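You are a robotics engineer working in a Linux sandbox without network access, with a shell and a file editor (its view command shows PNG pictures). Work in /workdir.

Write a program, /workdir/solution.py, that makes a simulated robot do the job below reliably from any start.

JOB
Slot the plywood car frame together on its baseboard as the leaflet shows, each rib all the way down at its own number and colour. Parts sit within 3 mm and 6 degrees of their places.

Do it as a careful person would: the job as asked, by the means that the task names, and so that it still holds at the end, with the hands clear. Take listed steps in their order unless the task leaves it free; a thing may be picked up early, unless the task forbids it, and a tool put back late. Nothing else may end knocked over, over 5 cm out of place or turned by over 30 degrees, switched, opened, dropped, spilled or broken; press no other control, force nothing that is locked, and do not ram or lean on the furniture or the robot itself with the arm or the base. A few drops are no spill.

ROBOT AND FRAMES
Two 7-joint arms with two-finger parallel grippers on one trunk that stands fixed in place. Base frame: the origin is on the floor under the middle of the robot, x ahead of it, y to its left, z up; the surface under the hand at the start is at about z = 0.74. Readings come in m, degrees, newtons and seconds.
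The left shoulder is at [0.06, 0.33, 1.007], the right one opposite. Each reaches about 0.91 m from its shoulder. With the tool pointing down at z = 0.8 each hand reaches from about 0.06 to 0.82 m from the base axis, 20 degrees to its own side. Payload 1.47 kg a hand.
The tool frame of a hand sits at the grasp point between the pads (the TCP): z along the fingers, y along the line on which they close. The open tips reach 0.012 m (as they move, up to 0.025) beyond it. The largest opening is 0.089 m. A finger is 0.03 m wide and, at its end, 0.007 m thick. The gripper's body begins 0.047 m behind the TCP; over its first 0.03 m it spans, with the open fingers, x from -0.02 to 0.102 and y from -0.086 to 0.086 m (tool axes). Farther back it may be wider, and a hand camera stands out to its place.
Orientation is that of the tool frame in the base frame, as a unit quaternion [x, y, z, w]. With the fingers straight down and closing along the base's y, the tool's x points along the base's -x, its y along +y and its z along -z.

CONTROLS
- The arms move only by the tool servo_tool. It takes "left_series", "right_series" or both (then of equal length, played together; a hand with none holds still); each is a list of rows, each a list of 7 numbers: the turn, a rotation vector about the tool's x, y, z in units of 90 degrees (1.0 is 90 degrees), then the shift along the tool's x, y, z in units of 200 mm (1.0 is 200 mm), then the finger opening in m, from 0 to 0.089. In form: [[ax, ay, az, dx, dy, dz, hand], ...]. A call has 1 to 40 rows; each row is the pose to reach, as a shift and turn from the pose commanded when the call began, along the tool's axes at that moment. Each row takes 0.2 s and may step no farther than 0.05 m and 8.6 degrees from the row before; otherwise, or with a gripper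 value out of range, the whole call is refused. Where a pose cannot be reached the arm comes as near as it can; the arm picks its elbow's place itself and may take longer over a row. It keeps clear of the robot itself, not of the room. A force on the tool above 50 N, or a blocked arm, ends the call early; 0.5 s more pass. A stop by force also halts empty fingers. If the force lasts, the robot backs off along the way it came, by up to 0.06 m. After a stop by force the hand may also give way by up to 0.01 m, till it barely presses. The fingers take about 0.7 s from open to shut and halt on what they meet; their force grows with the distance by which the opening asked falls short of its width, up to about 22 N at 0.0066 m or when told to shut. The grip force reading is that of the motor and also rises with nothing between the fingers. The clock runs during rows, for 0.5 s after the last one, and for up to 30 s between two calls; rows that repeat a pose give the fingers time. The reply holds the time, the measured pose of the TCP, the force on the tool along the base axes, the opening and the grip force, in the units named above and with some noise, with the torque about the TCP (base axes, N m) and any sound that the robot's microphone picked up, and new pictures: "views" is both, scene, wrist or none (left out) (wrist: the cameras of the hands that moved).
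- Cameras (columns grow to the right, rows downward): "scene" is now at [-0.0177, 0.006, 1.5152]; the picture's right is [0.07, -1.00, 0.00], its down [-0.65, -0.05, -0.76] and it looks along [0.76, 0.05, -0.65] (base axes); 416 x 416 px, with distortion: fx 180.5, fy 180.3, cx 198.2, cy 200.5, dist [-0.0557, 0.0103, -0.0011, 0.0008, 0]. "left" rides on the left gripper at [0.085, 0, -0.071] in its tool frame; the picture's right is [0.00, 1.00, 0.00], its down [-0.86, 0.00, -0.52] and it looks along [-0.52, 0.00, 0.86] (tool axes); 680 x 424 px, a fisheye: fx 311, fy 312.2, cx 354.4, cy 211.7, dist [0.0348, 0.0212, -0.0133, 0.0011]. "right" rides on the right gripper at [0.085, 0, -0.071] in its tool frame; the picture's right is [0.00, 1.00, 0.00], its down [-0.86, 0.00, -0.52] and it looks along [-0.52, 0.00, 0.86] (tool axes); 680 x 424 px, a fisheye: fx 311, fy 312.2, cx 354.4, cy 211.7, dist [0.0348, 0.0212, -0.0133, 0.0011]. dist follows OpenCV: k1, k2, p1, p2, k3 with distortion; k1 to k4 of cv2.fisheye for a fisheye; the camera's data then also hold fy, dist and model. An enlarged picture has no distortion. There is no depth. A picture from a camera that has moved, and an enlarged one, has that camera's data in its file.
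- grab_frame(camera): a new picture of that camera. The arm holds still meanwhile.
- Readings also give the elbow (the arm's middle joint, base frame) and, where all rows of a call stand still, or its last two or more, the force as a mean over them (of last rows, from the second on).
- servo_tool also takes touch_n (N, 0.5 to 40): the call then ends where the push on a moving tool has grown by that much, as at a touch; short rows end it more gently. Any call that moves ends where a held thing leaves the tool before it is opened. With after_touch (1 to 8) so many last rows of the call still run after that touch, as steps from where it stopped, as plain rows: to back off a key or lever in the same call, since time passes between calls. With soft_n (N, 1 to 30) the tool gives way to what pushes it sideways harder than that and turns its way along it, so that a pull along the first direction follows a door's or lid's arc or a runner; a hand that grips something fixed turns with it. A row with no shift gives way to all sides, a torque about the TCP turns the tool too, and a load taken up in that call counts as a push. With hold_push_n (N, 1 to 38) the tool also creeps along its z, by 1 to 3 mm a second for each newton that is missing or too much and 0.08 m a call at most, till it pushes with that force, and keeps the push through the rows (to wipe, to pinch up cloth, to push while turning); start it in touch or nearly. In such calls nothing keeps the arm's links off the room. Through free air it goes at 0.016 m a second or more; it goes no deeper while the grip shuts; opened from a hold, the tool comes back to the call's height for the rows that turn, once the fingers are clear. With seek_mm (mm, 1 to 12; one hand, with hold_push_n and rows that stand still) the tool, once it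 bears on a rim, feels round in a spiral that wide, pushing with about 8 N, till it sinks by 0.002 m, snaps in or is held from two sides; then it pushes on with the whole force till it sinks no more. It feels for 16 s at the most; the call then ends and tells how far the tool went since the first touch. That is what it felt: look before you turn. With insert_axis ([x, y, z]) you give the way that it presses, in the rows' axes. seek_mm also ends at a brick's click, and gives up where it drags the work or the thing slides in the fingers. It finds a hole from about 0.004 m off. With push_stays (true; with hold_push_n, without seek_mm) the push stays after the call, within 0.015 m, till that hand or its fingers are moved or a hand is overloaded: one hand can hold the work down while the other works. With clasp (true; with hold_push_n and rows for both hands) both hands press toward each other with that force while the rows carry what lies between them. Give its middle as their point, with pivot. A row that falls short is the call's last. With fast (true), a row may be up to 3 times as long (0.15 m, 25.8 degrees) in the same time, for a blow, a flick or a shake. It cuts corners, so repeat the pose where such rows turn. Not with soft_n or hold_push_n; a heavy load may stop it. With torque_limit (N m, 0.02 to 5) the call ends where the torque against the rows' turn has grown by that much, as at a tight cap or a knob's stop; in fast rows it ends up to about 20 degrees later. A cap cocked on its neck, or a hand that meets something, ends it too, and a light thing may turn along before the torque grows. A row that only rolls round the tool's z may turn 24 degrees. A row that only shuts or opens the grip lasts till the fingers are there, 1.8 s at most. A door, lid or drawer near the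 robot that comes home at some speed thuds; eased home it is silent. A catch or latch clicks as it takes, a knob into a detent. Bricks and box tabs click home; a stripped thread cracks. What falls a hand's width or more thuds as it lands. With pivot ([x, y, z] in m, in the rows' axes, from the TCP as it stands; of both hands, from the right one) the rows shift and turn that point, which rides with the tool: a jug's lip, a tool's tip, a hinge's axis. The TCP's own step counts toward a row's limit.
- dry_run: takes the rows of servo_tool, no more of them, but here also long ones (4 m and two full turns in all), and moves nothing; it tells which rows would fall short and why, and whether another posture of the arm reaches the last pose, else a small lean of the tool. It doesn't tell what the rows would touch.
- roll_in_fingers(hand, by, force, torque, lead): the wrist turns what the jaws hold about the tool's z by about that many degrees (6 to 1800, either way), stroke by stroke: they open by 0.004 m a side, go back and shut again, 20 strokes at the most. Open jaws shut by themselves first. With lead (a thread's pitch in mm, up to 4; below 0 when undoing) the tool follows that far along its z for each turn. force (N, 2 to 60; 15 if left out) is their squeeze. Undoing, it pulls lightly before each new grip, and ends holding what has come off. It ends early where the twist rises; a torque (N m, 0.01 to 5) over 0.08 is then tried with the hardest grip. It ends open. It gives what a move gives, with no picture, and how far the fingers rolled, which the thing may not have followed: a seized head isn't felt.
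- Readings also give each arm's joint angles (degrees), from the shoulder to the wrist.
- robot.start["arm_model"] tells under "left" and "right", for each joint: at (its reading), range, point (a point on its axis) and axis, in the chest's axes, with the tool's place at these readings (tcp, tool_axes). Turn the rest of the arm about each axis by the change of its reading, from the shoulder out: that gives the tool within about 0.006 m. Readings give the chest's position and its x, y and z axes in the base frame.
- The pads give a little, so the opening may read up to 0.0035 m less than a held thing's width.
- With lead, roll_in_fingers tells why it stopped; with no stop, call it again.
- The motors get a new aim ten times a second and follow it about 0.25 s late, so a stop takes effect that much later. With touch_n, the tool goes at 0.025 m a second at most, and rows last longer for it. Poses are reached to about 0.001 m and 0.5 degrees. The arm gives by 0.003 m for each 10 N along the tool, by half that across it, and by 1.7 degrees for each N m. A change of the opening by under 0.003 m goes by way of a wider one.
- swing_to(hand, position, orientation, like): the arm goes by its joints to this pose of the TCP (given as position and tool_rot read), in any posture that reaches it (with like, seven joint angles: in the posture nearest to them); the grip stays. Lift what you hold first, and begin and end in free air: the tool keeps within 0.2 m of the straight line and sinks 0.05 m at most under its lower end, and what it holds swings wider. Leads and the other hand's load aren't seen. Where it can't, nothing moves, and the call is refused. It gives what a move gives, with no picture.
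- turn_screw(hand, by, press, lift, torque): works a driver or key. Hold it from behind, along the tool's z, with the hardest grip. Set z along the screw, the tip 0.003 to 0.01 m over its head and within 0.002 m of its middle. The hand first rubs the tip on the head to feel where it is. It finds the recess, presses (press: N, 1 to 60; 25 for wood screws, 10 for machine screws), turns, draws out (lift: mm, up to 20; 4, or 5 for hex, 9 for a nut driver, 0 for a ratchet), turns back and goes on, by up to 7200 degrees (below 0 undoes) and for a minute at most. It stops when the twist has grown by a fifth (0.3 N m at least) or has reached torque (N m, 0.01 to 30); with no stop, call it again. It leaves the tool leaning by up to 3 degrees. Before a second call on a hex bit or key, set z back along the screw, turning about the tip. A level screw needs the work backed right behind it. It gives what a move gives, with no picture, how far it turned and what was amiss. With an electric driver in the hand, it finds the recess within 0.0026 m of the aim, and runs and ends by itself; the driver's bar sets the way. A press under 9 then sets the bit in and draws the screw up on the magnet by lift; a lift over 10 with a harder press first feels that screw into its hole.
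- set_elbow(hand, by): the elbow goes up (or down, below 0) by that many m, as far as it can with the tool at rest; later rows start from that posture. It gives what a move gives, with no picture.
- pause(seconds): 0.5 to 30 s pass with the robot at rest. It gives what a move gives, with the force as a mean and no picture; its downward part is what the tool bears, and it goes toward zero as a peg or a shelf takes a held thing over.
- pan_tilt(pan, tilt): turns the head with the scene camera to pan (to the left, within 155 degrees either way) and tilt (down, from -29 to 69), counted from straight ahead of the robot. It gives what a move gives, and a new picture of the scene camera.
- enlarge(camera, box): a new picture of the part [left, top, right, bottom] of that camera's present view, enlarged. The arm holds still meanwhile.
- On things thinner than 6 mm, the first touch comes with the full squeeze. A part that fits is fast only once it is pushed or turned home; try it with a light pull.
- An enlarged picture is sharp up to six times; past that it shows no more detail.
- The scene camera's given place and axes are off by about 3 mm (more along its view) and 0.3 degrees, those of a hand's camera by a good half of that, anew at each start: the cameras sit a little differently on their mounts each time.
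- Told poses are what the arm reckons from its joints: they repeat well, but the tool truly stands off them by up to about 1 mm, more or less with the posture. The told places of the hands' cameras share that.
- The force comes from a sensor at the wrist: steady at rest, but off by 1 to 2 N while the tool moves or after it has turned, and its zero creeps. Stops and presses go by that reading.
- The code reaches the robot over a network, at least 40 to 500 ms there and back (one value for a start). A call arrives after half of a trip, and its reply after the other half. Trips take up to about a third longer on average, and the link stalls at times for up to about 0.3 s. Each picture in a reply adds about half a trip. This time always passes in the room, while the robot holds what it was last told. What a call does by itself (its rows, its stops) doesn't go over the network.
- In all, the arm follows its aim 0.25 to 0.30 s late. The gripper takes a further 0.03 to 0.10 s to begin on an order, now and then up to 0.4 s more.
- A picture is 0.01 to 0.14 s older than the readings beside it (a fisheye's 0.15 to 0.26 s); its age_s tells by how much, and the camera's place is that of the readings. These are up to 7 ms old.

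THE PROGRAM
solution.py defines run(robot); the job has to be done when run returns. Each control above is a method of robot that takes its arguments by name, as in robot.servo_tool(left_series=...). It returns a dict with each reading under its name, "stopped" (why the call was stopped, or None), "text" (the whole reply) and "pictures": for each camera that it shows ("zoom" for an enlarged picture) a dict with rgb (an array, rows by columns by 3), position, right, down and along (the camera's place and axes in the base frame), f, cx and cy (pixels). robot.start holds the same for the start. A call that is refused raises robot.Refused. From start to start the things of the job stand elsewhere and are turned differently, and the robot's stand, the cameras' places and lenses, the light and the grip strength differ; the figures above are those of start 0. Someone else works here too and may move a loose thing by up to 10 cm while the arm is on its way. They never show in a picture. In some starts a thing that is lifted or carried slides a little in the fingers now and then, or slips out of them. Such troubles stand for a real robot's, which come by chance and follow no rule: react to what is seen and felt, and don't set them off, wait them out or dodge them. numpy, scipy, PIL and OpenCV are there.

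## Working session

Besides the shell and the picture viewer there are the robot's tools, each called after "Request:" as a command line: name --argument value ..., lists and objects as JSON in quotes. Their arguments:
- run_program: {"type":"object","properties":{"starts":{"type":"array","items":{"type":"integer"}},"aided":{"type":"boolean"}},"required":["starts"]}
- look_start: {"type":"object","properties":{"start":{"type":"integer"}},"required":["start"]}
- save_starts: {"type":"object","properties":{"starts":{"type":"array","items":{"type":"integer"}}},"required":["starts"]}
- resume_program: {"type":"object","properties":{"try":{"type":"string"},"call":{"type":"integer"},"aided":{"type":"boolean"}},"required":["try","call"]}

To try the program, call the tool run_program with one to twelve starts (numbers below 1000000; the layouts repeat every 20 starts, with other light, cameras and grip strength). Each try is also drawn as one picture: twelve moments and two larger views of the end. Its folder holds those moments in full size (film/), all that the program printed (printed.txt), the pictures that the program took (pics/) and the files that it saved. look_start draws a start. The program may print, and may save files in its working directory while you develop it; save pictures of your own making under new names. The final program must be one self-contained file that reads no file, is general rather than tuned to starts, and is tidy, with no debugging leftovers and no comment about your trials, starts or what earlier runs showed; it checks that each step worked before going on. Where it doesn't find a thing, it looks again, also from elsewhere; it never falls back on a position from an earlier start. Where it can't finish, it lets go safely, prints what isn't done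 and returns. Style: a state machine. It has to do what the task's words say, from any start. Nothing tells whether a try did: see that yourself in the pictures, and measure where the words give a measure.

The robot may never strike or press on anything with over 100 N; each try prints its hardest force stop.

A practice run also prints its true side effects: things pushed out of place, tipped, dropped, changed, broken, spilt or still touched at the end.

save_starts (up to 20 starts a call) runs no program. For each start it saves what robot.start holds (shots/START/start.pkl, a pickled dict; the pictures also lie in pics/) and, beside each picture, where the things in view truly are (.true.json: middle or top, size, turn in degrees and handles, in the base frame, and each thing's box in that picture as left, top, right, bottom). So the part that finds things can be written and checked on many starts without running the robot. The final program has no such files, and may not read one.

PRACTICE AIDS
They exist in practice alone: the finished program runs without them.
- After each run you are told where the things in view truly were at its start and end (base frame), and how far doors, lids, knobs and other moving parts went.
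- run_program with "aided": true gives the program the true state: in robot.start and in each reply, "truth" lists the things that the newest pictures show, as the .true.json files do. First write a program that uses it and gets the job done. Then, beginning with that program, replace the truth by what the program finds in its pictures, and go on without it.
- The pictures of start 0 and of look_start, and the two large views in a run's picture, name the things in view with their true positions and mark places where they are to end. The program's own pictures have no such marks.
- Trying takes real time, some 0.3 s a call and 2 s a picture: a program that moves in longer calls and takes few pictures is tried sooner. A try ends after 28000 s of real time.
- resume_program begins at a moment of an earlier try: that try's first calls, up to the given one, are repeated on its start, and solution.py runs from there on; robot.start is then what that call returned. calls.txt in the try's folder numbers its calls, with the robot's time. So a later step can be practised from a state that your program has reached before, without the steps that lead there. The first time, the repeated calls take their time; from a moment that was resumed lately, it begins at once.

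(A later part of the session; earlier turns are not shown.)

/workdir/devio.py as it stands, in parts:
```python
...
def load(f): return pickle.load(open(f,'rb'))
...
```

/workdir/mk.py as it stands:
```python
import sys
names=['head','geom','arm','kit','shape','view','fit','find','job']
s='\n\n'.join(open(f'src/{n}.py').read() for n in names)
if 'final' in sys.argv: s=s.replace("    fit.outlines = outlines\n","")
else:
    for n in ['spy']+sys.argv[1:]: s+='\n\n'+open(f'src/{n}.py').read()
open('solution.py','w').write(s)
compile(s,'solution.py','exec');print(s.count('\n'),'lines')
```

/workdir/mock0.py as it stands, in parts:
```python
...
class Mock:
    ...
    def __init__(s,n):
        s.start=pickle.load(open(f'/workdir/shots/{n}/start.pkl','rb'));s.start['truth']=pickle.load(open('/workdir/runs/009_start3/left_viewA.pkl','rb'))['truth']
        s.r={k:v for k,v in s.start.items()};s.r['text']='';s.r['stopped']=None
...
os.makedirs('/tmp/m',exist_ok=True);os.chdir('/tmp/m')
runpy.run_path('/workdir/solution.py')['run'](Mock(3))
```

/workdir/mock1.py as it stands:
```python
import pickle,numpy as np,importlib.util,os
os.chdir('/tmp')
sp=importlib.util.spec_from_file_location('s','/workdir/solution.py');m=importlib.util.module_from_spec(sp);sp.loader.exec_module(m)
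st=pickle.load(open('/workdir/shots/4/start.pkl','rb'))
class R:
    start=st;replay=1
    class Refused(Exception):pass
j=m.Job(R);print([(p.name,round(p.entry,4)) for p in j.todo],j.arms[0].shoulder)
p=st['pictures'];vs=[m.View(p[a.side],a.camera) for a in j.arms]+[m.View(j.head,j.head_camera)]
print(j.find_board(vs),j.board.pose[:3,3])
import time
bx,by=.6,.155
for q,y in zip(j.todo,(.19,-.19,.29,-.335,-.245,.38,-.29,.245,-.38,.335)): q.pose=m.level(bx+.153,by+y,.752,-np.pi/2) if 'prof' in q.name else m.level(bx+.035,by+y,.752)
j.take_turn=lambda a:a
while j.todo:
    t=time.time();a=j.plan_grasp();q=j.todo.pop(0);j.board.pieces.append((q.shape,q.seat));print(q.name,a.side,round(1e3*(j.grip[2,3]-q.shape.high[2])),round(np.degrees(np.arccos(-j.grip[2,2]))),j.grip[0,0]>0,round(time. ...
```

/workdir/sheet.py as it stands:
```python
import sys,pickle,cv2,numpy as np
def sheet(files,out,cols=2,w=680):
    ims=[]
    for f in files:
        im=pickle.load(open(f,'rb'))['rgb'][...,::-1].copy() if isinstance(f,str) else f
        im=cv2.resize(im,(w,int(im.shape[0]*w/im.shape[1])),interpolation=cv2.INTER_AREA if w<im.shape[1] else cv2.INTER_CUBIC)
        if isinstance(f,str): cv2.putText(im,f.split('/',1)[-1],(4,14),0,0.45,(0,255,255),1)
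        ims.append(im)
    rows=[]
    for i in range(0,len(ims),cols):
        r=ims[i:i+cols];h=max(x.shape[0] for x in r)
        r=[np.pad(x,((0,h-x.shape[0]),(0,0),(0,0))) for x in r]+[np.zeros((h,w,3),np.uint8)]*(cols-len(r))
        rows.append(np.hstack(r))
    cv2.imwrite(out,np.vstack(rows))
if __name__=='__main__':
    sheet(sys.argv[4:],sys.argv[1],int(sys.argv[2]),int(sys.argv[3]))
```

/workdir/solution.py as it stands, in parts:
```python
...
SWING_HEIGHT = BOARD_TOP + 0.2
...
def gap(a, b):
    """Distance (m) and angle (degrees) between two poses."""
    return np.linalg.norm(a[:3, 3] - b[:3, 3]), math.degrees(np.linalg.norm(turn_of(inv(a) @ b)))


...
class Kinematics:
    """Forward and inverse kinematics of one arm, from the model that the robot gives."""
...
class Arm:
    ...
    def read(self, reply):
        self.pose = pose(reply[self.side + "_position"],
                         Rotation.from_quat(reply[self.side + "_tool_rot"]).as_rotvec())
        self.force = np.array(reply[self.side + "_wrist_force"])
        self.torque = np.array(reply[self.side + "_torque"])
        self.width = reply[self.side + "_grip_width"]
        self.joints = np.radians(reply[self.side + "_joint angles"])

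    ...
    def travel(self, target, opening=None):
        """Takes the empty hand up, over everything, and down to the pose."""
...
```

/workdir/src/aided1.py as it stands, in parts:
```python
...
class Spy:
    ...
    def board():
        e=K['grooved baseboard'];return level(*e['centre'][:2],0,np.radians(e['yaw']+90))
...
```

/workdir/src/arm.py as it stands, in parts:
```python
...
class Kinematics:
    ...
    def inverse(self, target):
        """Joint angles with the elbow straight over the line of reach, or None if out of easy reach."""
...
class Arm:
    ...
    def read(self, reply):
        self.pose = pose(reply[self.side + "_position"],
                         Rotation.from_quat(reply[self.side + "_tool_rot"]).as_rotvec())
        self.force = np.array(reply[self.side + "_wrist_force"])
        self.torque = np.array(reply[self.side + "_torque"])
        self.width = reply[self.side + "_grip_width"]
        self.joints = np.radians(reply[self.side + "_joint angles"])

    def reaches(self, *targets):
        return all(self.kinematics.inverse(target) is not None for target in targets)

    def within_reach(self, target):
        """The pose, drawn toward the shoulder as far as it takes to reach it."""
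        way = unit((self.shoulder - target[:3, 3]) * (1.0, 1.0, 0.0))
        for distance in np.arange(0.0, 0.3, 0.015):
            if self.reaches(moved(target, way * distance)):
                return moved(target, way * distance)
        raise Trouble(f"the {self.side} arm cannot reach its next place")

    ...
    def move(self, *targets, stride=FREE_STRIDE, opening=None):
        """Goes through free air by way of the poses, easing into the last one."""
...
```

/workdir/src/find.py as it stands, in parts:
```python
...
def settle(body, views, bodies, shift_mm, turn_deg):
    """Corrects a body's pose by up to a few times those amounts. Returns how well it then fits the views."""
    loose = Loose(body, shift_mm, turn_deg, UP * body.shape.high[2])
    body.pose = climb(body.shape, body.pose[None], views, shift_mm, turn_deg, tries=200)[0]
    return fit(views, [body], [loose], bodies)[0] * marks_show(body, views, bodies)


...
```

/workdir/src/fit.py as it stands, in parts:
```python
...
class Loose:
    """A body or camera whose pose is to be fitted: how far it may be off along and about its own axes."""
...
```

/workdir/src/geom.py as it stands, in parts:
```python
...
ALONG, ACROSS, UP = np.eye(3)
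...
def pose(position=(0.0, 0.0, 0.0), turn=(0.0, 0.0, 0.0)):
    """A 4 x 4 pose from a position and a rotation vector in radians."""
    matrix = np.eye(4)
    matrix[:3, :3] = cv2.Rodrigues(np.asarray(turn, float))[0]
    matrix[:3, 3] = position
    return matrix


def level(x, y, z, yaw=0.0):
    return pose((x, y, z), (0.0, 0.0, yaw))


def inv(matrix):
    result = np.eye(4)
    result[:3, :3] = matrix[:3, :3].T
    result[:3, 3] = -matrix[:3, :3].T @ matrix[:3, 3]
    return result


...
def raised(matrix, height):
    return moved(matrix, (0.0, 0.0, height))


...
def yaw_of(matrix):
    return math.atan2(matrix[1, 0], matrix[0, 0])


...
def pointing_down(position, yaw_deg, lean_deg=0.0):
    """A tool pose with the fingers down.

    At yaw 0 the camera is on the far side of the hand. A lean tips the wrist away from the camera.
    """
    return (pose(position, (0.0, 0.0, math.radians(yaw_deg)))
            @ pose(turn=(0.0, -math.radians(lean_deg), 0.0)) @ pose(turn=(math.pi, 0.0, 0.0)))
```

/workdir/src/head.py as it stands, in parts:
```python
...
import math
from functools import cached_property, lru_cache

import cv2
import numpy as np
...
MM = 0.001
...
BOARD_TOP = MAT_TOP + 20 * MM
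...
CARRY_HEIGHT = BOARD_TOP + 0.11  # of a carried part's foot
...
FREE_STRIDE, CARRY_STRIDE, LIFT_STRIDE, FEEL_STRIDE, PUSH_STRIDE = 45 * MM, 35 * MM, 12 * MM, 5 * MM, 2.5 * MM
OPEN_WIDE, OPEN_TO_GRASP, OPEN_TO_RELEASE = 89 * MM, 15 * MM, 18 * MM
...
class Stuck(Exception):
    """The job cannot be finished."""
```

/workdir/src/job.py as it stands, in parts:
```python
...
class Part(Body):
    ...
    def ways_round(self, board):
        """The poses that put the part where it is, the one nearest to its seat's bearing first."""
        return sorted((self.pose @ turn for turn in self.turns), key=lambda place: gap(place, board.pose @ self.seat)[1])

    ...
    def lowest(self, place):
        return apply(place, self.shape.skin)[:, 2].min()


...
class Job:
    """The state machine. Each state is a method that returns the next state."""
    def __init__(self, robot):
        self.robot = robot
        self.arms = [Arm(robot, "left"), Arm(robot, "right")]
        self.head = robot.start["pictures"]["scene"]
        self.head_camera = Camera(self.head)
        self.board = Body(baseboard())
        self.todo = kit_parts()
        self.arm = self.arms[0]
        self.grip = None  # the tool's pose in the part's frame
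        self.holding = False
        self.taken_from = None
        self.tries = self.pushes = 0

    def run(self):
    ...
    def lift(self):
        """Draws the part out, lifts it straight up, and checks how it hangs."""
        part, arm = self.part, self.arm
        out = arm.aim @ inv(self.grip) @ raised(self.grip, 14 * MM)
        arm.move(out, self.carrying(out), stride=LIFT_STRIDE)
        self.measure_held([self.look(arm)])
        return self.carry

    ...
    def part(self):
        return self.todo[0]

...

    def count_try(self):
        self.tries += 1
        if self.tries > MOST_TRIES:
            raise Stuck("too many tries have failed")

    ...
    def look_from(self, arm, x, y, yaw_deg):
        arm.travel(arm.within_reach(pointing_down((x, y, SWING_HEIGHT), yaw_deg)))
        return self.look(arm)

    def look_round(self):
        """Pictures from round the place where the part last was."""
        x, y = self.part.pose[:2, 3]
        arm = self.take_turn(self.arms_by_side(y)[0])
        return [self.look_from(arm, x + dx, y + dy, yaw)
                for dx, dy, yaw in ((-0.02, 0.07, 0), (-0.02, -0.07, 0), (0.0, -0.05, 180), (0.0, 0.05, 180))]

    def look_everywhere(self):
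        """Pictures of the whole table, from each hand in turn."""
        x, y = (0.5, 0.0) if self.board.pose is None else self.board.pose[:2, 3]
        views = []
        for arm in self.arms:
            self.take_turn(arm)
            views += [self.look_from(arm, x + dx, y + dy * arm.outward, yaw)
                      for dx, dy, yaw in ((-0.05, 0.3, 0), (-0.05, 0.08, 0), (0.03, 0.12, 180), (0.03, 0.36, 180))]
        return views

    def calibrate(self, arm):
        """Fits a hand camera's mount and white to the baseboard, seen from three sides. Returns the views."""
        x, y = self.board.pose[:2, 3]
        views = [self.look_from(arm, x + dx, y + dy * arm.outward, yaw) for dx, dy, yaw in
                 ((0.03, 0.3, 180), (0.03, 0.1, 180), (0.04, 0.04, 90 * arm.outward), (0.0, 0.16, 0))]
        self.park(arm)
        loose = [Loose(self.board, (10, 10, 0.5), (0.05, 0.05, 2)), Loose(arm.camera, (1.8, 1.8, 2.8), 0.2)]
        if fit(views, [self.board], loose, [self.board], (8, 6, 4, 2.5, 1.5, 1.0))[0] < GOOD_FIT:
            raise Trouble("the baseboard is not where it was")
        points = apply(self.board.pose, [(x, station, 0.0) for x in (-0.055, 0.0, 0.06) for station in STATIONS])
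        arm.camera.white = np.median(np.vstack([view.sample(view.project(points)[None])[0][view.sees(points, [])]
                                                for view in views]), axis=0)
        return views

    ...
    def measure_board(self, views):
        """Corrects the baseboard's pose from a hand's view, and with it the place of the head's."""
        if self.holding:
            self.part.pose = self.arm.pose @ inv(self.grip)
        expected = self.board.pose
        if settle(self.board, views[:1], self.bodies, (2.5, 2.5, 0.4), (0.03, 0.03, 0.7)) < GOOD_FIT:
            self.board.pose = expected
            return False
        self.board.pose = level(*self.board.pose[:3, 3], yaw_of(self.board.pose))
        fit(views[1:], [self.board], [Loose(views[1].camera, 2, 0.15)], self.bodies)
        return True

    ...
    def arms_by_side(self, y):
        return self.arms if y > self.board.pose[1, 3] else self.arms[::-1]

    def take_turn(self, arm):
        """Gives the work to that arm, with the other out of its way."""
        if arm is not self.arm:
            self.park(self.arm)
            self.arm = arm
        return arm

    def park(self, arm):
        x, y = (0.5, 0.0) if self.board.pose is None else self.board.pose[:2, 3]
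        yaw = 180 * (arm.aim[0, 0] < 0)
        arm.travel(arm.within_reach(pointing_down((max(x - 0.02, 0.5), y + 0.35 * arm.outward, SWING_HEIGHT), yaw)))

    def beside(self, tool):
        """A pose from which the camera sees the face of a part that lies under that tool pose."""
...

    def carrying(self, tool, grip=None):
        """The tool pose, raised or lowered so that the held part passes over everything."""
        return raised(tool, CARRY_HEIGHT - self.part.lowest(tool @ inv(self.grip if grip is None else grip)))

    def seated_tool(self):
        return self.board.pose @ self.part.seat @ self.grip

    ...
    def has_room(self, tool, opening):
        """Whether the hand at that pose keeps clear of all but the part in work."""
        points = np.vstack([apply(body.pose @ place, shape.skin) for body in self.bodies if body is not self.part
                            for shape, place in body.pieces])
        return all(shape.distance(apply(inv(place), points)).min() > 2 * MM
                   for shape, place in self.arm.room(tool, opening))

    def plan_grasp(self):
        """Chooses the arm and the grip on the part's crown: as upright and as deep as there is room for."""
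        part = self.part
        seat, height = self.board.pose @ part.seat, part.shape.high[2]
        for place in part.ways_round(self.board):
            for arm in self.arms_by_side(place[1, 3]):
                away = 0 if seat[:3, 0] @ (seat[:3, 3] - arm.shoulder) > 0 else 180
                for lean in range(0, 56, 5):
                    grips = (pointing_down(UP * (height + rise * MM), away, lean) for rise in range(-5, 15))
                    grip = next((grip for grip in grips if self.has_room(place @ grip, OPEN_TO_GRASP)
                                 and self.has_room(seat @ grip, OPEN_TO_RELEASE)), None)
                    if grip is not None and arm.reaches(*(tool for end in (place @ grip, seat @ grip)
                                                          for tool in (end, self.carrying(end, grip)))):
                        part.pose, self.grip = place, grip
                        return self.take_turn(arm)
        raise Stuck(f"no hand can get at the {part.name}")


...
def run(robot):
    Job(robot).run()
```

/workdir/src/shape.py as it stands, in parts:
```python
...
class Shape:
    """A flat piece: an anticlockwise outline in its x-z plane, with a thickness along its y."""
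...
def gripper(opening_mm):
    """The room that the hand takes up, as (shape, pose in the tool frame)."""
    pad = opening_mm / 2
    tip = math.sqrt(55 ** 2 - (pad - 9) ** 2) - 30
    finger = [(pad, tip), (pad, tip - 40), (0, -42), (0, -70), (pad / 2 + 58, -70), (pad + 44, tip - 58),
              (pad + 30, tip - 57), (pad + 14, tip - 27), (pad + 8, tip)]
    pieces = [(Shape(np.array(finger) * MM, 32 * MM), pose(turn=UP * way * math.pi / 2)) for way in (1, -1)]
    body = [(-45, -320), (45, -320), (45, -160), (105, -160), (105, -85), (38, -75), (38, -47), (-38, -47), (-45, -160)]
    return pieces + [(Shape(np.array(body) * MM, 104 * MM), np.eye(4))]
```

```bash
cd /workdir; python - <<'E'
s=open('src/job.py').read()
s=s.replace('''        arm.move(out, self.carrying(out), stride=LIFT_STRIDE)
''','''        arm.move(out, raised(self.over_all(out, self.grip), -LIFT_SLACK), self.carrying(out), stride=LIFT_STRIDE)
''')
a=s.index('    def carrying');b=s.index('    def seated_tool')
s=s[:a]+'''    def over_all(self, tool, grip):
        """The tool pose, raised or lowered so that a part in that grip passes over everything."""
        return raised(tool, CARRY_HEIGHT - self.part.lowest(tool @ inv(grip)))

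    def carrying(self, tool):
        return self.arm.within_reach(self.over_all(tool, self.grip))

'''+s[b:]
a=s.index('        for place in part.ways_round(self.board):\n            for arm');b=s.index('        raise Stuck(f"no hand')
s=s[:a]+'''        arms = self.arms_by_side(part.pose[1, 3])
        for place, arm, slack, lean in product(part.ways_round(self.board), arms, (0.0, LIFT_SLACK), range(0, 56, 5)):
            away = 0 if seat[:3, 0] @ (seat[:3, 3] - arm.shoulder) > 0 else 180
            grips = (pointing_down(UP * (height + rise * MM), away, lean) for rise in range(-5, 15))
            grip = next((grip for grip in grips if self.has_room(place @ grip, OPEN_TO_GRASP)
                         and self.has_room(seat @ grip, OPEN_TO_RELEASE)), None)
            if grip is not None and arm.reaches(raised(self.over_all(place @ grip, grip), -slack), place @ grip,
                                                self.over_all(seat @ grip, grip), seat @ grip):
                part.pose, self.grip = place, grip
                return self.take_turn(arm)
'''+s[b:]
s=s.replace('''        expected = self.board.pose
        if settle(self.board''','''        expected = self.board.pose = self.levelled_board()
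        if settle(self.board''')
s=s.replace('''        self.board.pose = level(*self.board.pose[:3, 3], yaw_of(self.board.pose))
''','')
s=s.replace('''        loose = [Loose(self.board, (10, 10''','''        self.board.pose = self.levelled_board()
        loose = [Loose(self.board, (10, 10''')
s=s.replace('''    def count_try(self):''','''    def levelled_board(self):
        return level(*self.board.pose[:2, 3], BOARD_TOP, yaw_of(self.board.pose))

    def count_try(self):''')
open('src/job.py','w').write(s)
s=open('src/head.py').read()
s=s.replace("HOVER = ","LIFT_SLACK = 25 * MM  # so much of a lift may slant, where the arm does not reach straight up\nHOVER = ").replace("lru_cache\n","lru_cache\nfrom itertools import product\n")
open('src/head.py','w').write(s)
E
python mk.py; python mock1.py
```

```text
1307 lines
[('first side profile', 0.008), ('second side profile', 0.008), ('red rib', np.float64(0.0467)), ('orange rib', np.float64(0.057)), ('yellow rib', np.float64(0.0665)), ('green rib', np.float64(0.0875)), ('teal rib', np.float64(0.093)), ('blue rib', np.float64(0.089)), ('purple rib', np.float64(0.0745)), ('black rib', np.float64(0.063))] [0.0601 0.3302 1.0068]
True [0.60031702 0.15618659 0.77015656]
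first side profile left -5 0 True 0.13
second side profile right -5 45 False 0.09
red rib left 13 0 True 0.01
orange rib right 9 0 True 0.01
yellow rib right 1 0 True 0.01
green rib left -5 0 True 0.0
teal rib right -5 20 True 0.05
blue rib left -5 0 True 0.0
purple rib right 6 40 True 0.15
black rib left -5 0 True 0.01
```

Request:
run_program --starts '[4,5,6,10]' --aided true

```text
start 4: the program ran to its end; ended at 83 s after 68 calls; force stops 0; side effects: none; picture: runs/015_start4/film.png
truly, at the start (base frame, m): side profile middle [0.753, 0.345, 0.803], turned -90.0 degrees; side profile middle [0.753, -0.035, 0.803], turned -90.0 degrees; red taped rib middle [0.635, 0.445, 0.775], turned 0.0 degrees; orange taped rib middle [0.635, -0.18, 0.78], turned 0.0 degrees; yellow taped rib middle [0.635, -0.09, 0.784], turned 0.0 degrees; green taped rib middle [0.635, 0.535, 0.796], turned 0.0 degrees; teal taped rib middle [0.635, -0.135, 0.8], turned 0.0 degrees; blue taped rib middle [0.635, 0.4, 0.797], turned 0.0 degrees; purple taped rib middle [0.635, -0.225, 0.789], turned 0.0 degrees; black taped rib middle [0.635, 0.49, 0.784], turned 0.0 degrees; grooved baseboard middle [0.6, 0.155, 0.762], turned -90.0 degrees; frame board middle [0.635, 0.155, 0.752], turned -90.0 degrees
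truly, at the end (base frame, m): side profile middle [0.753, 0.345, 0.803], turned -90.0 degrees; side profile middle [0.753, -0.035, 0.803], turned -90.0 degrees; red taped rib middle [0.635, 0.445, 0.775], turned 0.0 degrees; orange taped rib middle [0.635, -0.18, 0.78], turned 0.0 degrees; yellow taped rib middle [0.635, -0.09, 0.784], turned 0.0 degrees; green taped rib middle [0.635, 0.535, 0.796], turned 0.0 degrees; teal taped rib middle [0.635, -0.135, 0.8], turned 0.0 degrees; blue taped rib middle [0.635, 0.4, 0.797], turned 0.0 degrees; purple taped rib middle [0.635, -0.225, 0.789], turned 0.0 degrees; black taped rib middle [0.635, 0.49, 0.784], turned 0.0 degrees; grooved baseboard middle [0.6, 0.155, 0.762], turned -90.0 degrees; frame board middle [0.635, 0.155, 0.752], turned -90.0 degrees
Trouble: the left arm cannot reach its next place.
Trouble: the left arm cannot reach its next place.
Trouble: the left arm cannot reach its next place.
Trouble: the left arm cannot reach its next place.
Trouble: the left arm cannot reach its next place.
Trouble: the left arm cannot reach its next place.
Trouble: the left arm cannot reach its next place.
Trouble: the left arm cannot reach its next place.
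Trouble: the left arm cannot reach its next place.
Trouble: the left arm cannot reach its next place.
Trouble: the left arm cannot reach its next place.
Not finished, because too many tries have failed. Not in place: first side profile, second side profile, red rib, orange rib, yellow rib, green rib, teal rib, blue rib, purple rib, black rib.

start 5: the program ran to its end; ended at 143 s after 100 calls; force stops 0; side effects: none; picture: runs/015_start5/film.png
truly, at the start (base frame, m): side profile middle [0.753, 0.245, 0.803], turned -90.0 degrees; side profile middle [0.753, -0.135, 0.803], turned -90.0 degrees; red taped rib middle [0.635, 0.345, 0.775], turned 0.0 degrees; orange taped rib middle [0.635, -0.28, 0.78], turned 0.0 degrees; yellow taped rib middle [0.635, -0.19, 0.784], turned 0.0 degrees; green taped rib middle [0.635, 0.435, 0.796], turned 0.0 degrees; teal taped rib middle [0.635, -0.235, 0.8], turned 0.0 degrees; blue taped rib middle [0.635, 0.3, 0.797], turned 0.0 degrees; purple taped rib middle [0.635, -0.325, 0.789], turned 0.0 degrees; black taped rib middle [0.635, 0.39, 0.784], turned 0.0 degrees; grooved baseboard middle [0.6, 0.055, 0.762], turned -90.0 degrees; frame board middle [0.635, 0.055, 0.752], turned -90.0 degrees
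truly, at the end (base frame, m): side profile middle [0.753, 0.245, 0.803], turned -90.0 degrees; side profile middle [0.753, -0.135, 0.803], turned -90.0 degrees; red taped rib middle [0.635, 0.345, 0.775], turned 0.0 degrees; orange taped rib middle [0.635, -0.28, 0.78], turned 0.0 degrees; yellow taped rib middle [0.635, -0.19, 0.784], turned 0.0 degrees; green taped rib middle [0.635, 0.435, 0.796], turned 0.0 degrees; teal taped rib middle [0.635, -0.235, 0.8], turned 0.0 degrees; blue taped rib middle [0.635, 0.3, 0.797], turned 0.0 degrees; purple taped rib middle [0.635, -0.325, 0.789], turned 0.0 degrees; black taped rib middle [0.635, 0.39, 0.784], turned 0.0 degrees; grooved baseboard middle [0.6, 0.055, 0.762], turned -90.0 degrees; frame board middle [0.635, 0.055, 0.752], turned -90.0 degrees; frame leaflet middle [0.98, 0.05, 0.873], turned -97.0 degrees
Trouble: the left arm cannot reach its next place.
Trouble: the left arm cannot reach its next place.
Trouble: the left arm cannot reach its next place.
Trouble: the left arm cannot reach its next place.
Trouble: the left arm cannot reach its next place.
Trouble: the left arm cannot reach its next place.
Trouble: the left arm cannot reach its next place.
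Trouble: the left arm cannot reach its next place.
Trouble: the left arm cannot reach its next place.
Trouble: the left arm cannot reach its next place.
Trouble: the left arm cannot reach its next place.
Trouble: the left arm cannot reach its next place.
Not finished, because too many tries have failed. Not in place: first side profile, second side profile, red rib, orange rib, yellow rib, green rib, teal rib, blue rib, purple rib, black rib.

start 6: the program ran to its end; ended at 137 s after 100 calls; force stops 0; side effects: none; picture: runs/015_start6/film.png
truly, at the start (base frame, m): side profile middle [0.703, 0.195, 0.803], turned -90.0 degrees; side profile middle [0.703, -0.185, 0.803], turned -90.0 degrees; red taped rib middle [0.585, 0.295, 0.775], turned 0.0 degrees; orange taped rib middle [0.585, -0.33, 0.78], turned 0.0 degrees; yellow taped rib middle [0.585, -0.24, 0.784], turned 0.0 degrees; green taped rib middle [0.585, 0.385, 0.796], turned 0.0 degrees; teal taped rib middle [0.585, -0.285, 0.8], turned 0.0 degrees; blue taped rib middle [0.585, 0.25, 0.797], turned 0.0 degrees; purple taped rib middle [0.585, -0.375, 0.789], turned 0.0 degrees; black taped rib middle [0.585, 0.34, 0.784], turned 0.0 degrees; grooved baseboard middle [0.55, 0.005, 0.762], turned -90.0 degrees; frame board middle [0.585, 0.005, 0.752], turned -90.0 degrees
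truly, at the end (base frame, m): side profile middle [0.703, 0.195, 0.803], turned -90.0 degrees; side profile middle [0.703, -0.185, 0.803], turned -90.0 degrees; red taped rib middle [0.585, 0.295, 0.775], turned 0.0 degrees; orange taped rib middle [0.585, -0.33, 0.78], turned 0.0 degrees; yellow taped rib middle [0.585, -0.24, 0.784], turned 0.0 degrees; green taped rib middle [0.585, 0.385, 0.796], turned 0.0 degrees; teal taped rib middle [0.585, -0.285, 0.8], turned 0.0 degrees; blue taped rib middle [0.585, 0.25, 0.797], turned 0.0 degrees; purple taped rib middle [0.585, -0.375, 0.789], turned 0.0 degrees; black taped rib middle [0.585, 0.34, 0.784], turned 0.0 degrees; grooved baseboard middle [0.55, 0.005, 0.762], turned -90.0 degrees; frame board middle [0.585, 0.005, 0.752], turned -90.0 degrees; frame leaflet middle [0.878, -0.035, 0.873], turned -92.0 degrees
Trouble: the left arm cannot reach its next place.
Trouble: the left arm cannot reach its next place.
Trouble: the left arm cannot reach its next place.
Trouble: the left arm cannot reach its next place.
Trouble: the left arm cannot reach its next place.
Trouble: the left arm cannot reach its next place.
Trouble: the left arm cannot reach its next place.
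Trouble: the left arm cannot reach its next place.
Trouble: the left arm cannot reach its next place.
Trouble: the left arm cannot reach its next place.
Trouble: the left arm cannot reach its next place.
Trouble: the left arm cannot reach its next place.
Not finished, because too many tries have failed. Not in place: first side profile, second side profile, red rib, orange rib, yellow rib, green rib, teal rib, blue rib, purple rib, black rib.

start 10: the program ran to its end; ended at 187 s after 100 calls; force stops 0; side effects: none; picture: runs/015_start10/film.png
truly, at the start (base frame, m): side profile middle [0.703, 0.145, 0.803], turned -90.0 degrees; side profile middle [0.703, -0.235, 0.803], turned -90.0 degrees; red taped rib middle [0.585, 0.245, 0.775], turned 0.0 degrees; orange taped rib middle [0.585, -0.38, 0.78], turned 0.0 degrees; yellow taped rib middle [0.585, -0.29, 0.784], turned 0.0 degrees; green taped rib middle [0.585, 0.335, 0.796], turned 0.0 degrees; teal taped rib middle [0.585, -0.335, 0.8], turned 0.0 degrees; blue taped rib middle [0.585, 0.2, 0.797], turned 0.0 degrees; purple taped rib middle [0.585, -0.425, 0.789], turned 0.0 degrees; black taped rib middle [0.585, 0.29, 0.784], turned 0.0 degrees; grooved baseboard middle [0.55, -0.045, 0.762], turned -90.0 degrees; frame board middle [0.585, -0.045, 0.752], turned -90.0 degrees
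truly, at the end (base frame, m): side profile middle [0.703, 0.145, 0.803], turned -90.0 degrees; side profile middle [0.703, -0.235, 0.803], turned -90.0 degrees; red taped rib middle [0.585, 0.245, 0.775], turned 0.0 degrees; orange taped rib middle [0.585, -0.38, 0.78], turned 0.0 degrees; yellow taped rib middle [0.585, -0.29, 0.784], turned 0.0 degrees; green taped rib middle [0.585, 0.335, 0.796], turned 0.0 degrees; teal taped rib middle [0.585, -0.335, 0.8], turned 0.0 degrees; blue taped rib middle [0.585, 0.2, 0.797], turned 0.0 degrees; purple taped rib middle [0.585, -0.425, 0.789], turned 0.0 degrees; black taped rib middle [0.585, 0.29, 0.784], turned 0.0 degrees; grooved baseboard middle [0.55, -0.045, 0.762], turned -90.0 degrees; frame board middle [0.585, -0.045, 0.752], turned -90.0 degrees; frame leaflet middle [0.935, -0.062, 0.873], turned -87.0 degrees
Trouble: the left arm cannot reach its next place.
Trouble: the left arm cannot reach its next place.
Trouble: the left arm cannot reach its next place.
Trouble: the left arm cannot reach its next place.
Trouble: the left arm cannot reach its next place.
Trouble: the left arm cannot reach its next place.
Trouble: the left arm cannot reach its next place.
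Trouble: the left arm cannot reach its next place.
Trouble: the left arm cannot reach its next place.
Trouble: the left arm cannot reach its next place.
Trouble: the left arm cannot reach its next place.
Trouble: the left arm cannot reach its next place.
Not finished, because too many tries have failed. Not in place: first side profile, second side profile, red rib, orange rib, yellow rib, green rib, teal rib, blue rib, purple rib, black rib.
```

```bash
cd /workdir; head -3 runs/015_start6/dev.txt | cut -c1-200; head -20 runs/015_start6/calls.txt | tr '\n' ';'; cat > mock2.py <<'E'
exec(open('/workdir/mock1.py').read().split('j=m.Job')[0]);j=m.Job(R)
a=j.arms[0];print(np.degrees(a.kinematics.limits).T)
for a in j.arms:
  for x,y in((.55,.005),(.55,.3*a.outward)):
    for yaw in(0,90,180,-90):
        q=a.kinematics.inverse(m.pointing_down((x,y,.97),yaw));print(a.side,x,y,yaw,None if q is None else np.degrees(q).round())
E
python mock2.py
```

```text
0-0 0s survey>EXC first l sh[0.5, 0.0, 0.0, 0.0, 0.0, 0.0] board[-2.3 -0.1 -0.8 -0.2 0.0]
   first side profile None
   second side profile None
1 2.0 s servo_tool;2 2.8 s servo_tool;3 6.6 s swing_to;4 7.4 s servo_tool;5 7.4 s grab_frame;6 9.2 s servo_tool;7 9.3 s grab_frame;8 13.8 s swing_to;9 14.5 s servo_tool;10 14.6 s grab_frame;11 15.4 s servo_tool;12 16.2 s servo_tool;13 20.1 s swing_to;14 20.9 s servo_tool;15 20.9 s grab_frame;16 22.9 s servo_tool;17 22.9 s grab_frame;18 27.4 s swing_to;19 28.2 s servo_tool;20 28.2 s grab_frame;[[-175. -116. -175.   -3. -175.  -95. -175.]
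 [ 175.  118.  175.  181.  175.  178.  175.]]
left 0.55 0.005 0 [34. 23.  0. 86. -0. 71. 34.]
left 0.55 0.005 90 [ 34.  23.   0.  86.  -0.  71. 124.]
left 0.55 0.005 180 [  34.   23.    0.   86.   -0.   71. -146.]
left 0.55 0.005 -90 [ 34.  23.   0.  86.  -0.  71. -56.]
left 0.55 0.3 0 [  4.   4.   0. 112.  -0.  64.   4.]
left 0.55 0.3 90 [  4.   4.   0. 112.  -0.  64.  94.]
left 0.55 0.3 180 None
left 0.55 0.3 -90 [  4.   4.   0. 112.  -0.  64. -86.]
right 0.55 0.005 0 [34. 24.  0. 84.  0. 71. 34.]
right 0.55 0.005 90 [ 34.  24.   0.  84.   0.  71. -56.]
right 0.55 0.005 180 [  34.   24.    0.   84.    0.   71. -146.]
right 0.55 0.005 -90 [ 34.  24.   0.  84.   0.  71. 124.]
right 0.55 -0.3 0 [  3.   4.   0. 112.   0.  64.   3.]
right 0.55 -0.3 90 [  3.   4.   0. 112.   0.  64. -87.]
right 0.55 -0.3 180 None
right 0.55 -0.3 -90 [  3.   4.   0. 112.   0.  64.  93.]
```

```bash
cd /workdir; python - <<'E'
s=open('src/job.py').read()
s=s.replace('''        arm.travel(arm.within_reach(pointing_down((x, y, SWING_HEIGHT), yaw_deg)))
''','''        """A picture from over that place. The yaw is that of the left hand, and mirrored for the right."""
        arm.travel(arm.within_reach(pointing_down((x, y, SWING_HEIGHT), yaw_deg * arm.outward)))
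''')
s=s.replace('''        return [self.look_from(arm, x + dx, y + dy, yaw)
                for dx, dy, yaw in ((-0.02, 0.07, 0), (-0.02, -0.07, 0), (0.0, -0.05, 180), (0.0, 0.05, 180))]''','''        return [self.look_from(arm, x + dx, y + dy * arm.outward, yaw)
                for dx, dy, yaw in ((-0.02, 0.07, 0), (-0.02, -0.07, 0), (0.03, 0.0, -90), (-0.02, 0.02, -135))]''')
s=s.replace("((-0.05, 0.3, 0), (-0.05, 0.08, 0), (0.03, 0.12, 180), (0.03, 0.36, 180))","((0.1, 0.36, -135), (0.05, 0.05, -135), (-0.05, 0.08, 0), (-0.05, 0.32, 0))")
s=s.replace("((0.03, 0.3, 180), (0.03, 0.1, 180), (0.04, 0.04, 90 * arm.outward), (0.0, 0.16, 0))","((0.08, 0.33, -135), (0.05, 0.06, -135), (0.0, 0.1, 0), (0.02, 0.24, 30))")
s=s.replace('''        yaw = 180 * (arm.aim[0, 0] < 0)
''','').replace("SWING_HEIGHT), yaw)))\n\n    def beside","SWING_HEIGHT), 0)))\n\n    def beside")
open('src/job.py','w').write(s)
E
python mk.py; cat > mock1.py <<'E'
import pickle,numpy as np,importlib.util,os,sys,json,glob
from scipy.spatial.transform import Rotation as Ro
os.chdir('/tmp')
sp=importlib.util.spec_from_file_location('s','/workdir/solution.py');m=importlib.util.module_from_spec(sp);sp.loader.exec_module(m)
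class R:
    replay=1
    class Refused(Exception):pass
    def __init__(s,st):
        s.start=st;s.r=dict(st);s.k={h:m.Kinematics(st,h) for h in('left','right')};s.t=0;s.n=0
        s.p={h:m.pose(st[h+'_position'],Ro.from_quat(st[h+'_tool_rot']).as_rotvec()) for h in s.k}
    def put(s,h,p,check=True):
        s.p[h]=p;s.r[h+'_position']=p[:3,3];s.r[h+'_tool_rot']=Ro.from_matrix(p[:3,:3]).as_quat()
        b=m.LEAST_ELBOW_BEND;m.LEAST_ELBOW_BEND=.3;q=s.k[h].inverse(p);m.LEAST_ELBOW_BEND=b
        if q is None: print('   far',h,p[:3,3].round(3),s.n)
        else: s.r[h+'_joint angles']=np.degrees(q)
        d=np.linalg.norm((s.p['left']-s.p['right'])[:2,3])
        if d<.19: print('   close',round(d,3),s.n)
    def reply(s,stop=None): s.n+=1;s.r.update(stopped=stop,text='',clock=s.t);return dict(s.r,pictures={})
    def swing_to(s,hand,position,orientation,like): s.t+=3.5;s.put(hand,m.pose(position,Ro.from_quat(orientation).as_rotvec()));return s.reply()
    def servo_tool(s,**kw):
        for h in s.k:
            rows=kw.get(h+'_series')
            if rows is None: continue
            assert 1<=len(rows)<=40;p0=last=s.p[h]
            for k,r in enumerate(rows):
                p=p0@m.pose(np.array(r[3:6])*.2,np.array(r[:3])*np.pi/2);d,a=m.gap(p,last);assert d<=.05 and a<=8.6,(d,a);last=p;s.t+=.2
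                if k%3==0 or k==len(rows)-1: s.put(h,p)
            s.r[h+'_grip_width']=max(.006,rows[-1][6])
        s.t+=.5;return s.reply()
    def grab_frame(s,camera): s.n+=1;return dict(pictures={camera:dict(s.start['pictures'][camera])},text='')
    def enlarge(s,camera,box): s.n+=1;assert min(box)>=0 and max(box)<=416;return dict(pictures={'zoom':dict(s.start['pictures']['scene'])},text='')
for n in map(int,sys.argv[1:]):
    st=pickle.load(open(f'/workdir/shots/{n}/start.pkl','rb'))
    c=[e for f in glob.glob(f'/workdir/shots/{n}/pics/*true.json') for e in json.load(open(f))['things'] if e['name']=='blue taped rib'][0]['centre'];bx,by=c[0]-.035,c[1]-.245
    Y=dict(zip(('first','second')+m.COLOURS,(.19,-.19,.29,-.335,-.245,.38,-.29,.245,-.38,.335)))
    def find(b,*a):
        n=getattr(b,'name','board').split()[0]
        b.pose=m.level(bx,by,.772) if n=='board' else m.level(bx+.153,by+Y[n],.752,-np.pi/2) if n in('first','second') else m.level(bx+.035,by+Y[n],.752);return True
    m.find=find;m.standing_poses=lambda*a:None;m.settle=lambda*a:1;m.fit=lambda*a:[1]
    m.print=lambda *a:None if 'in its' in a[0] else print(*a)
    r=R(st);m.Job(r).run();print(n,round(bx,3),round(by,3),'t',round(r.t),'calls',r.n)
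E
python mock1.py 4 5 6 10 8 13 2>&1 | tail -40
```

```text
1307 lines
The frame is complete.
4 0.6 0.155 t 316 calls 253
The frame is complete.
5 0.6 0.055 t 316 calls 253
The frame is complete.
6 0.55 0.005 t 315 calls 253
Not finished, because no hand can get at the red rib. Not in place: red rib, orange rib, yellow rib, green rib, teal rib, blue rib, purple rib, black rib.
10 0.55 -0.045 t 95 calls 78
The frame is complete.
8 0.45 0.055 t 315 calls 253
The frame is complete.
13 0.55 0.155 t 316 calls 253
```

```bash
cd /workdir; sed -i 's/for rise in range(-5, 15)/for rise in range(-5, 17)/' src/job.py; python mk.py; python mock1.py 10; grep -E "grasp" /tmp/dev.txt | grep -v "locate"| cut -d' ' -f3-; python - <<'E'
import cv2,pickle
from sheet import sheet
sheet(['runs/009_start3/'+f for f in sorted(__import__('os').listdir('runs/009_start3')) if 'watch_z' in f][2:4],'v/a.png',2,600)
E
```

```text
1307 lines
The frame is complete.
10 0.55 -0.045 t 315 calls 253grep: /tmp/dev.txt: No such file or directory
```

View /workdir/v/a.png

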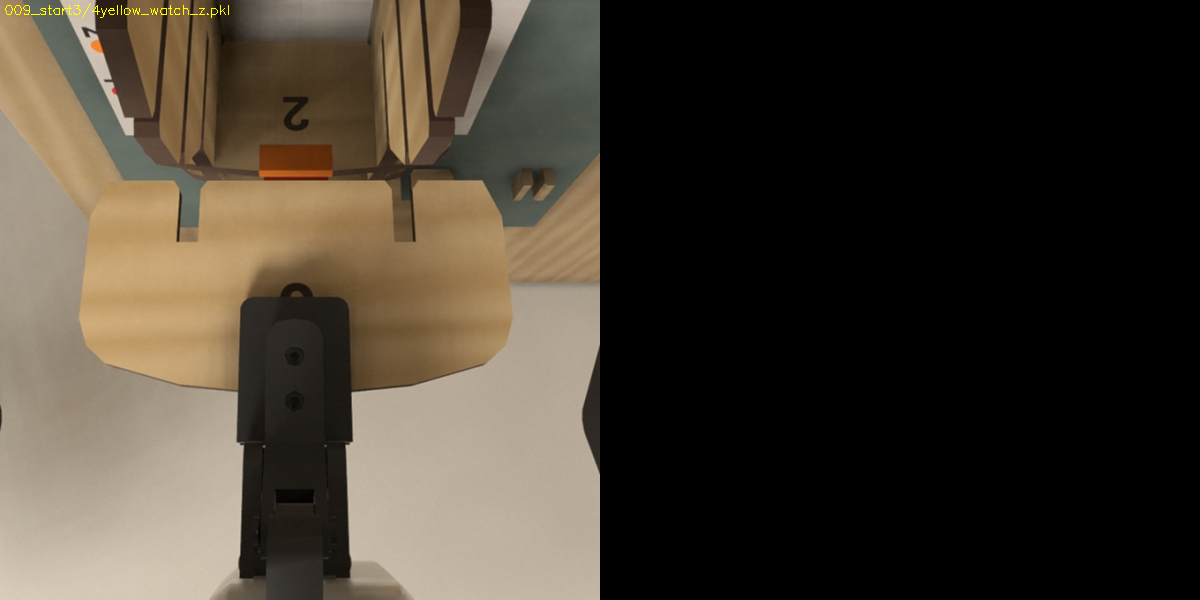

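```bash
cd /workdir; python - <<'E'
s=open('src/shape.py').read()
a=s.index('    finger = [');b=s.index('    body = [')
s=s[:a]+'''    finger = [(pad, tip), (pad, tip - 40), (0, -42), (0, -70), (pad + 16, -70), (pad + 16, tip - 42),
              (pad + 8, tip - 38), (pad + 7, tip)]
    link = [(pad + 4, tip - 6), (pad + 4, -70), (pad / 2 + 58, -70), (pad + 44, tip - 58), (pad + 30, tip - 57),
            (pad + 14, tip - 27), (pad + 9, tip - 6)]
    pieces = [(Shape(np.array(outline) * MM, width * MM), pose(turn=UP * way * math.pi / 2))
              for outline, width in ((finger, 31), (link, 17)) for way in (1, -1)]
'''+s[b:]
open('src/shape.py','w').write(s)
E
sed -i 's/r=R(st);m.Job(r).run();/r=R(st);m.run(r);/' mock1.py; python mk.py; for s in 10 4; do python mock1.py $s; grep -E " grasp>" /tmp/dev.txt | awk '{printf "%s %s %s %s; ",$4,$5,$8,$9}'; done
```

```text
1310 lines
The frame is complete.
10 0.55 -0.045 t 315 calls 253
first l up=-5.0 lean=0; second r up=-5.0 lean=0; red l up=14.0 lean=5; orange r up=9.0 lean=0; yellow r up=1.0 lean=0; green l up=-5.0 lean=0; teal r up=-5.0 lean=0; blue l up=-5.0 lean=0; purple r up=-5.0 lean=0; black l up=-5.0 lean=0; The frame is complete.
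4 0.6 0.155 t 317 calls 253
first l up=-5.0 lean=0; second r up=-5.0 lean=45; red l up=13.0 lean=0; orange r up=9.0 lean=0; yellow r up=1.0 lean=0; green l up=-5.0 lean=0; teal r up=-5.0 lean=20; blue l up=-5.0 lean=0; purple r up=3.0 lean=40; black l up=-5.0 lean=0; 
```

Request:
run_program --starts '[4,6,10]' --aided true

```text
start 4: the program ran to its end; ended at 69 s after 29 calls; force stops 0; side effects: none; picture: runs/016_start4/film.png
truly, at the start (base frame, m): side profile middle [0.753, 0.345, 0.803], turned -90.0 degrees; side profile middle [0.753, -0.035, 0.803], turned -90.0 degrees; red taped rib middle [0.635, 0.445, 0.775], turned 0.0 degrees; orange taped rib middle [0.635, -0.18, 0.78], turned 0.0 degrees; yellow taped rib middle [0.635, -0.09, 0.784], turned 0.0 degrees; green taped rib middle [0.635, 0.535, 0.796], turned 0.0 degrees; teal taped rib middle [0.635, -0.135, 0.8], turned 0.0 degrees; blue taped rib middle [0.635, 0.4, 0.797], turned 0.0 degrees; purple taped rib middle [0.635, -0.225, 0.789], turned 0.0 degrees; black taped rib middle [0.635, 0.49, 0.784], turned 0.0 degrees; grooved baseboard middle [0.6, 0.155, 0.762], turned -90.0 degrees; frame board middle [0.635, 0.155, 0.752], turned -90.0 degrees
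truly, at the end (base frame, m): side profile middle [0.753, 0.345, 0.803], turned -90.0 degrees; side profile middle [0.753, -0.035, 0.803], turned -90.0 degrees; red taped rib middle [0.635, 0.445, 0.775], turned 0.0 degrees; orange taped rib middle [0.635, -0.18, 0.78], turned 0.0 degrees; yellow taped rib middle [0.635, -0.09, 0.784], turned 0.0 degrees; green taped rib middle [0.635, 0.535, 0.796], turned 0.0 degrees; teal taped rib middle [0.635, -0.135, 0.8], turned 0.0 degrees; blue taped rib middle [0.635, 0.4, 0.797], turned 0.0 degrees; purple taped rib middle [0.635, -0.225, 0.789], turned 0.0 degrees; black taped rib middle [0.635, 0.49, 0.784], turned 0.0 degrees; grooved baseboard middle [0.6, 0.155, 0.762], turned -90.0 degrees; frame board middle [0.635, 0.155, 0.752], turned -90.0 degrees
Not finished, because no hand can get at the first side profile. Not in place: first side profile, second side profile, red rib, orange rib, yellow rib, green rib, teal rib, blue rib, purple rib, black rib.

start 6: the program ran to its end; ended at 229 s after 164 calls; force stops 0; side effects: none; picture: runs/016_start6/film.png
truly, at the start (base frame, m): side profile middle [0.703, 0.195, 0.803], turned -90.0 degrees; side profile middle [0.703, -0.185, 0.803], turned -90.0 degrees; red taped rib middle [0.585, 0.295, 0.775], turned 0.0 degrees; orange taped rib middle [0.585, -0.33, 0.78], turned 0.0 degrees; yellow taped rib middle [0.585, -0.24, 0.784], turned 0.0 degrees; green taped rib middle [0.585, 0.385, 0.796], turned 0.0 degrees; teal taped rib middle [0.585, -0.285, 0.8], turned 0.0 degrees; blue taped rib middle [0.585, 0.25, 0.797], turned 0.0 degrees; purple taped rib middle [0.585, -0.375, 0.789], turned 0.0 degrees; black taped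 rib middle [0.585, 0.34, 0.784], turned 0.0 degrees; grooved baseboard middle [0.55, 0.005, 0.762], turned -90.0 degrees; frame board middle [0.585, 0.005, 0.752], turned -90.0 degrees
truly, at the end (base frame, m): side profile middle [0.516, 0.005, 0.815], turned -90.0 degrees; side profile middle [0.584, 0.005, 0.815], turned -90.0 degrees; red taped rib middle [0.545, 0.244, 0.783], turned 1.0 degrees; orange taped rib middle [0.585, -0.33, 0.78], turned 0.0 degrees; yellow taped rib middle [0.585, -0.24, 0.784], turned 0.0 degrees; green taped rib middle [0.585, 0.385, 0.796], turned 0.0 degrees; teal taped rib middle [0.585, -0.285, 0.8], turned 0.0 degrees; blue taped rib middle [0.585, 0.255, 0.797], turned 0.0 degrees; purple taped rib middle [0.585, -0.375, 0.789], turned 0.0 degrees; black taped rib middle [0.585, 0.34, 0.784], turned 0.0 degrees; grooved baseboard middle [0.55, 0.005, 0.762], turned -90.0 degrees; frame board middle [0.585, 0.005, 0.752], turned -90.0 degrees
   STOP 60 106.3 stopped in row 9 (right hand): the held thing left the tool; the commanded pose is now the
Trouble: the right arm was stopped on its way.
Trouble: the red rib is not in the fingers as expected.
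Trouble: the red rib is not in the fingers as expected.
Trouble: the red rib is not in the fingers as expected.
Trouble: the red rib is not in the fingers as expected.
Trouble: the red rib is not in the fingers as expected.
Trouble: the red rib is not in the fingers as expected.
Trouble: the red rib is not in the fingers as expected.
Trouble: the red rib is not in the fingers as expected.
Trouble: the red rib is not in the fingers as expected.
   STOP 161 225.4 stopped in row 1 (left hand): the held thing left the tool; the commanded pose is now the 
Not finished, because too many tries have failed. Not in place: red rib, orange rib, yellow rib, green rib, teal rib, blue rib, purple rib, black rib.

start 10: the program ran to its end; ended at 272 s after 145 calls; force stops 0; side effects: none; picture: runs/016_start10/film.png
truly, at the start (base frame, m): side profile middle [0.703, 0.145, 0.803], turned -90.0 degrees; side profile middle [0.703, -0.235, 0.803], turned -90.0 degrees; red taped rib middle [0.585, 0.245, 0.775], turned 0.0 degrees; orange taped rib middle [0.585, -0.38, 0.78], turned 0.0 degrees; yellow taped rib middle [0.585, -0.29, 0.784], turned 0.0 degrees; green taped rib middle [0.585, 0.335, 0.796], turned 0.0 degrees; teal taped rib middle [0.585, -0.335, 0.8], turned 0.0 degrees; blue taped rib middle [0.585, 0.2, 0.797], turned 0.0 degrees; purple taped rib middle [0.585, -0.425, 0.789], turned 0.0 degrees; black taped rib middle [0.585, 0.29, 0.784], turned 0.0 degrees; grooved baseboard middle [0.55, -0.045, 0.762], turned -90.0 degrees; frame board middle [0.585, -0.045, 0.752], turned -90.0 degrees
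truly, at the end (base frame, m): side profile middle [0.516, -0.045, 0.815], turned -90.0 degrees; side profile middle [0.584, -0.045, 0.815], turned -90.0 degrees; red taped rib middle [0.582, 0.245, 0.775], turned 0.0 degrees; orange taped rib middle [0.585, -0.38, 0.78], turned 0.0 degrees; yellow taped rib middle [0.585, -0.29, 0.784], turned 0.0 degrees; green taped rib middle [0.585, 0.335, 0.796], turned 0.0 degrees; teal taped rib middle [0.585, -0.335, 0.8], turned 0.0 degrees; blue taped rib middle [0.585, 0.2, 0.797], turned 0.0 degrees; purple taped rib middle [0.585, -0.425, 0.789], turned 0.0 degrees; black taped rib middle [0.585, 0.29, 0.784], turned 0.0 degrees; grooved baseboard middle [0.55, -0.045, 0.762], turned -90.0 degrees; frame board middle [0.585, -0.045, 0.752], turned -90.0 degrees
Trouble: the red rib is not in the fingers as expected.
Trouble: the red rib is not in the fingers as expected.
Trouble: the red rib is not in the fingers as expected.
Trouble: the red rib is not in the fingers as expected.
Trouble: the red rib is not in the fingers as expected.
Trouble: the red rib is not in the fingers as expected.
Trouble: the red rib is not in the fingers as expected.
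Trouble: the red rib is not in the fingers as expected.
Trouble: the red rib is not in the fingers as expected.
Not finished, because too many tries have failed. Not in place: red rib, orange rib, yellow rib, green rib, teal rib, blue rib, purple rib, black rib.
```

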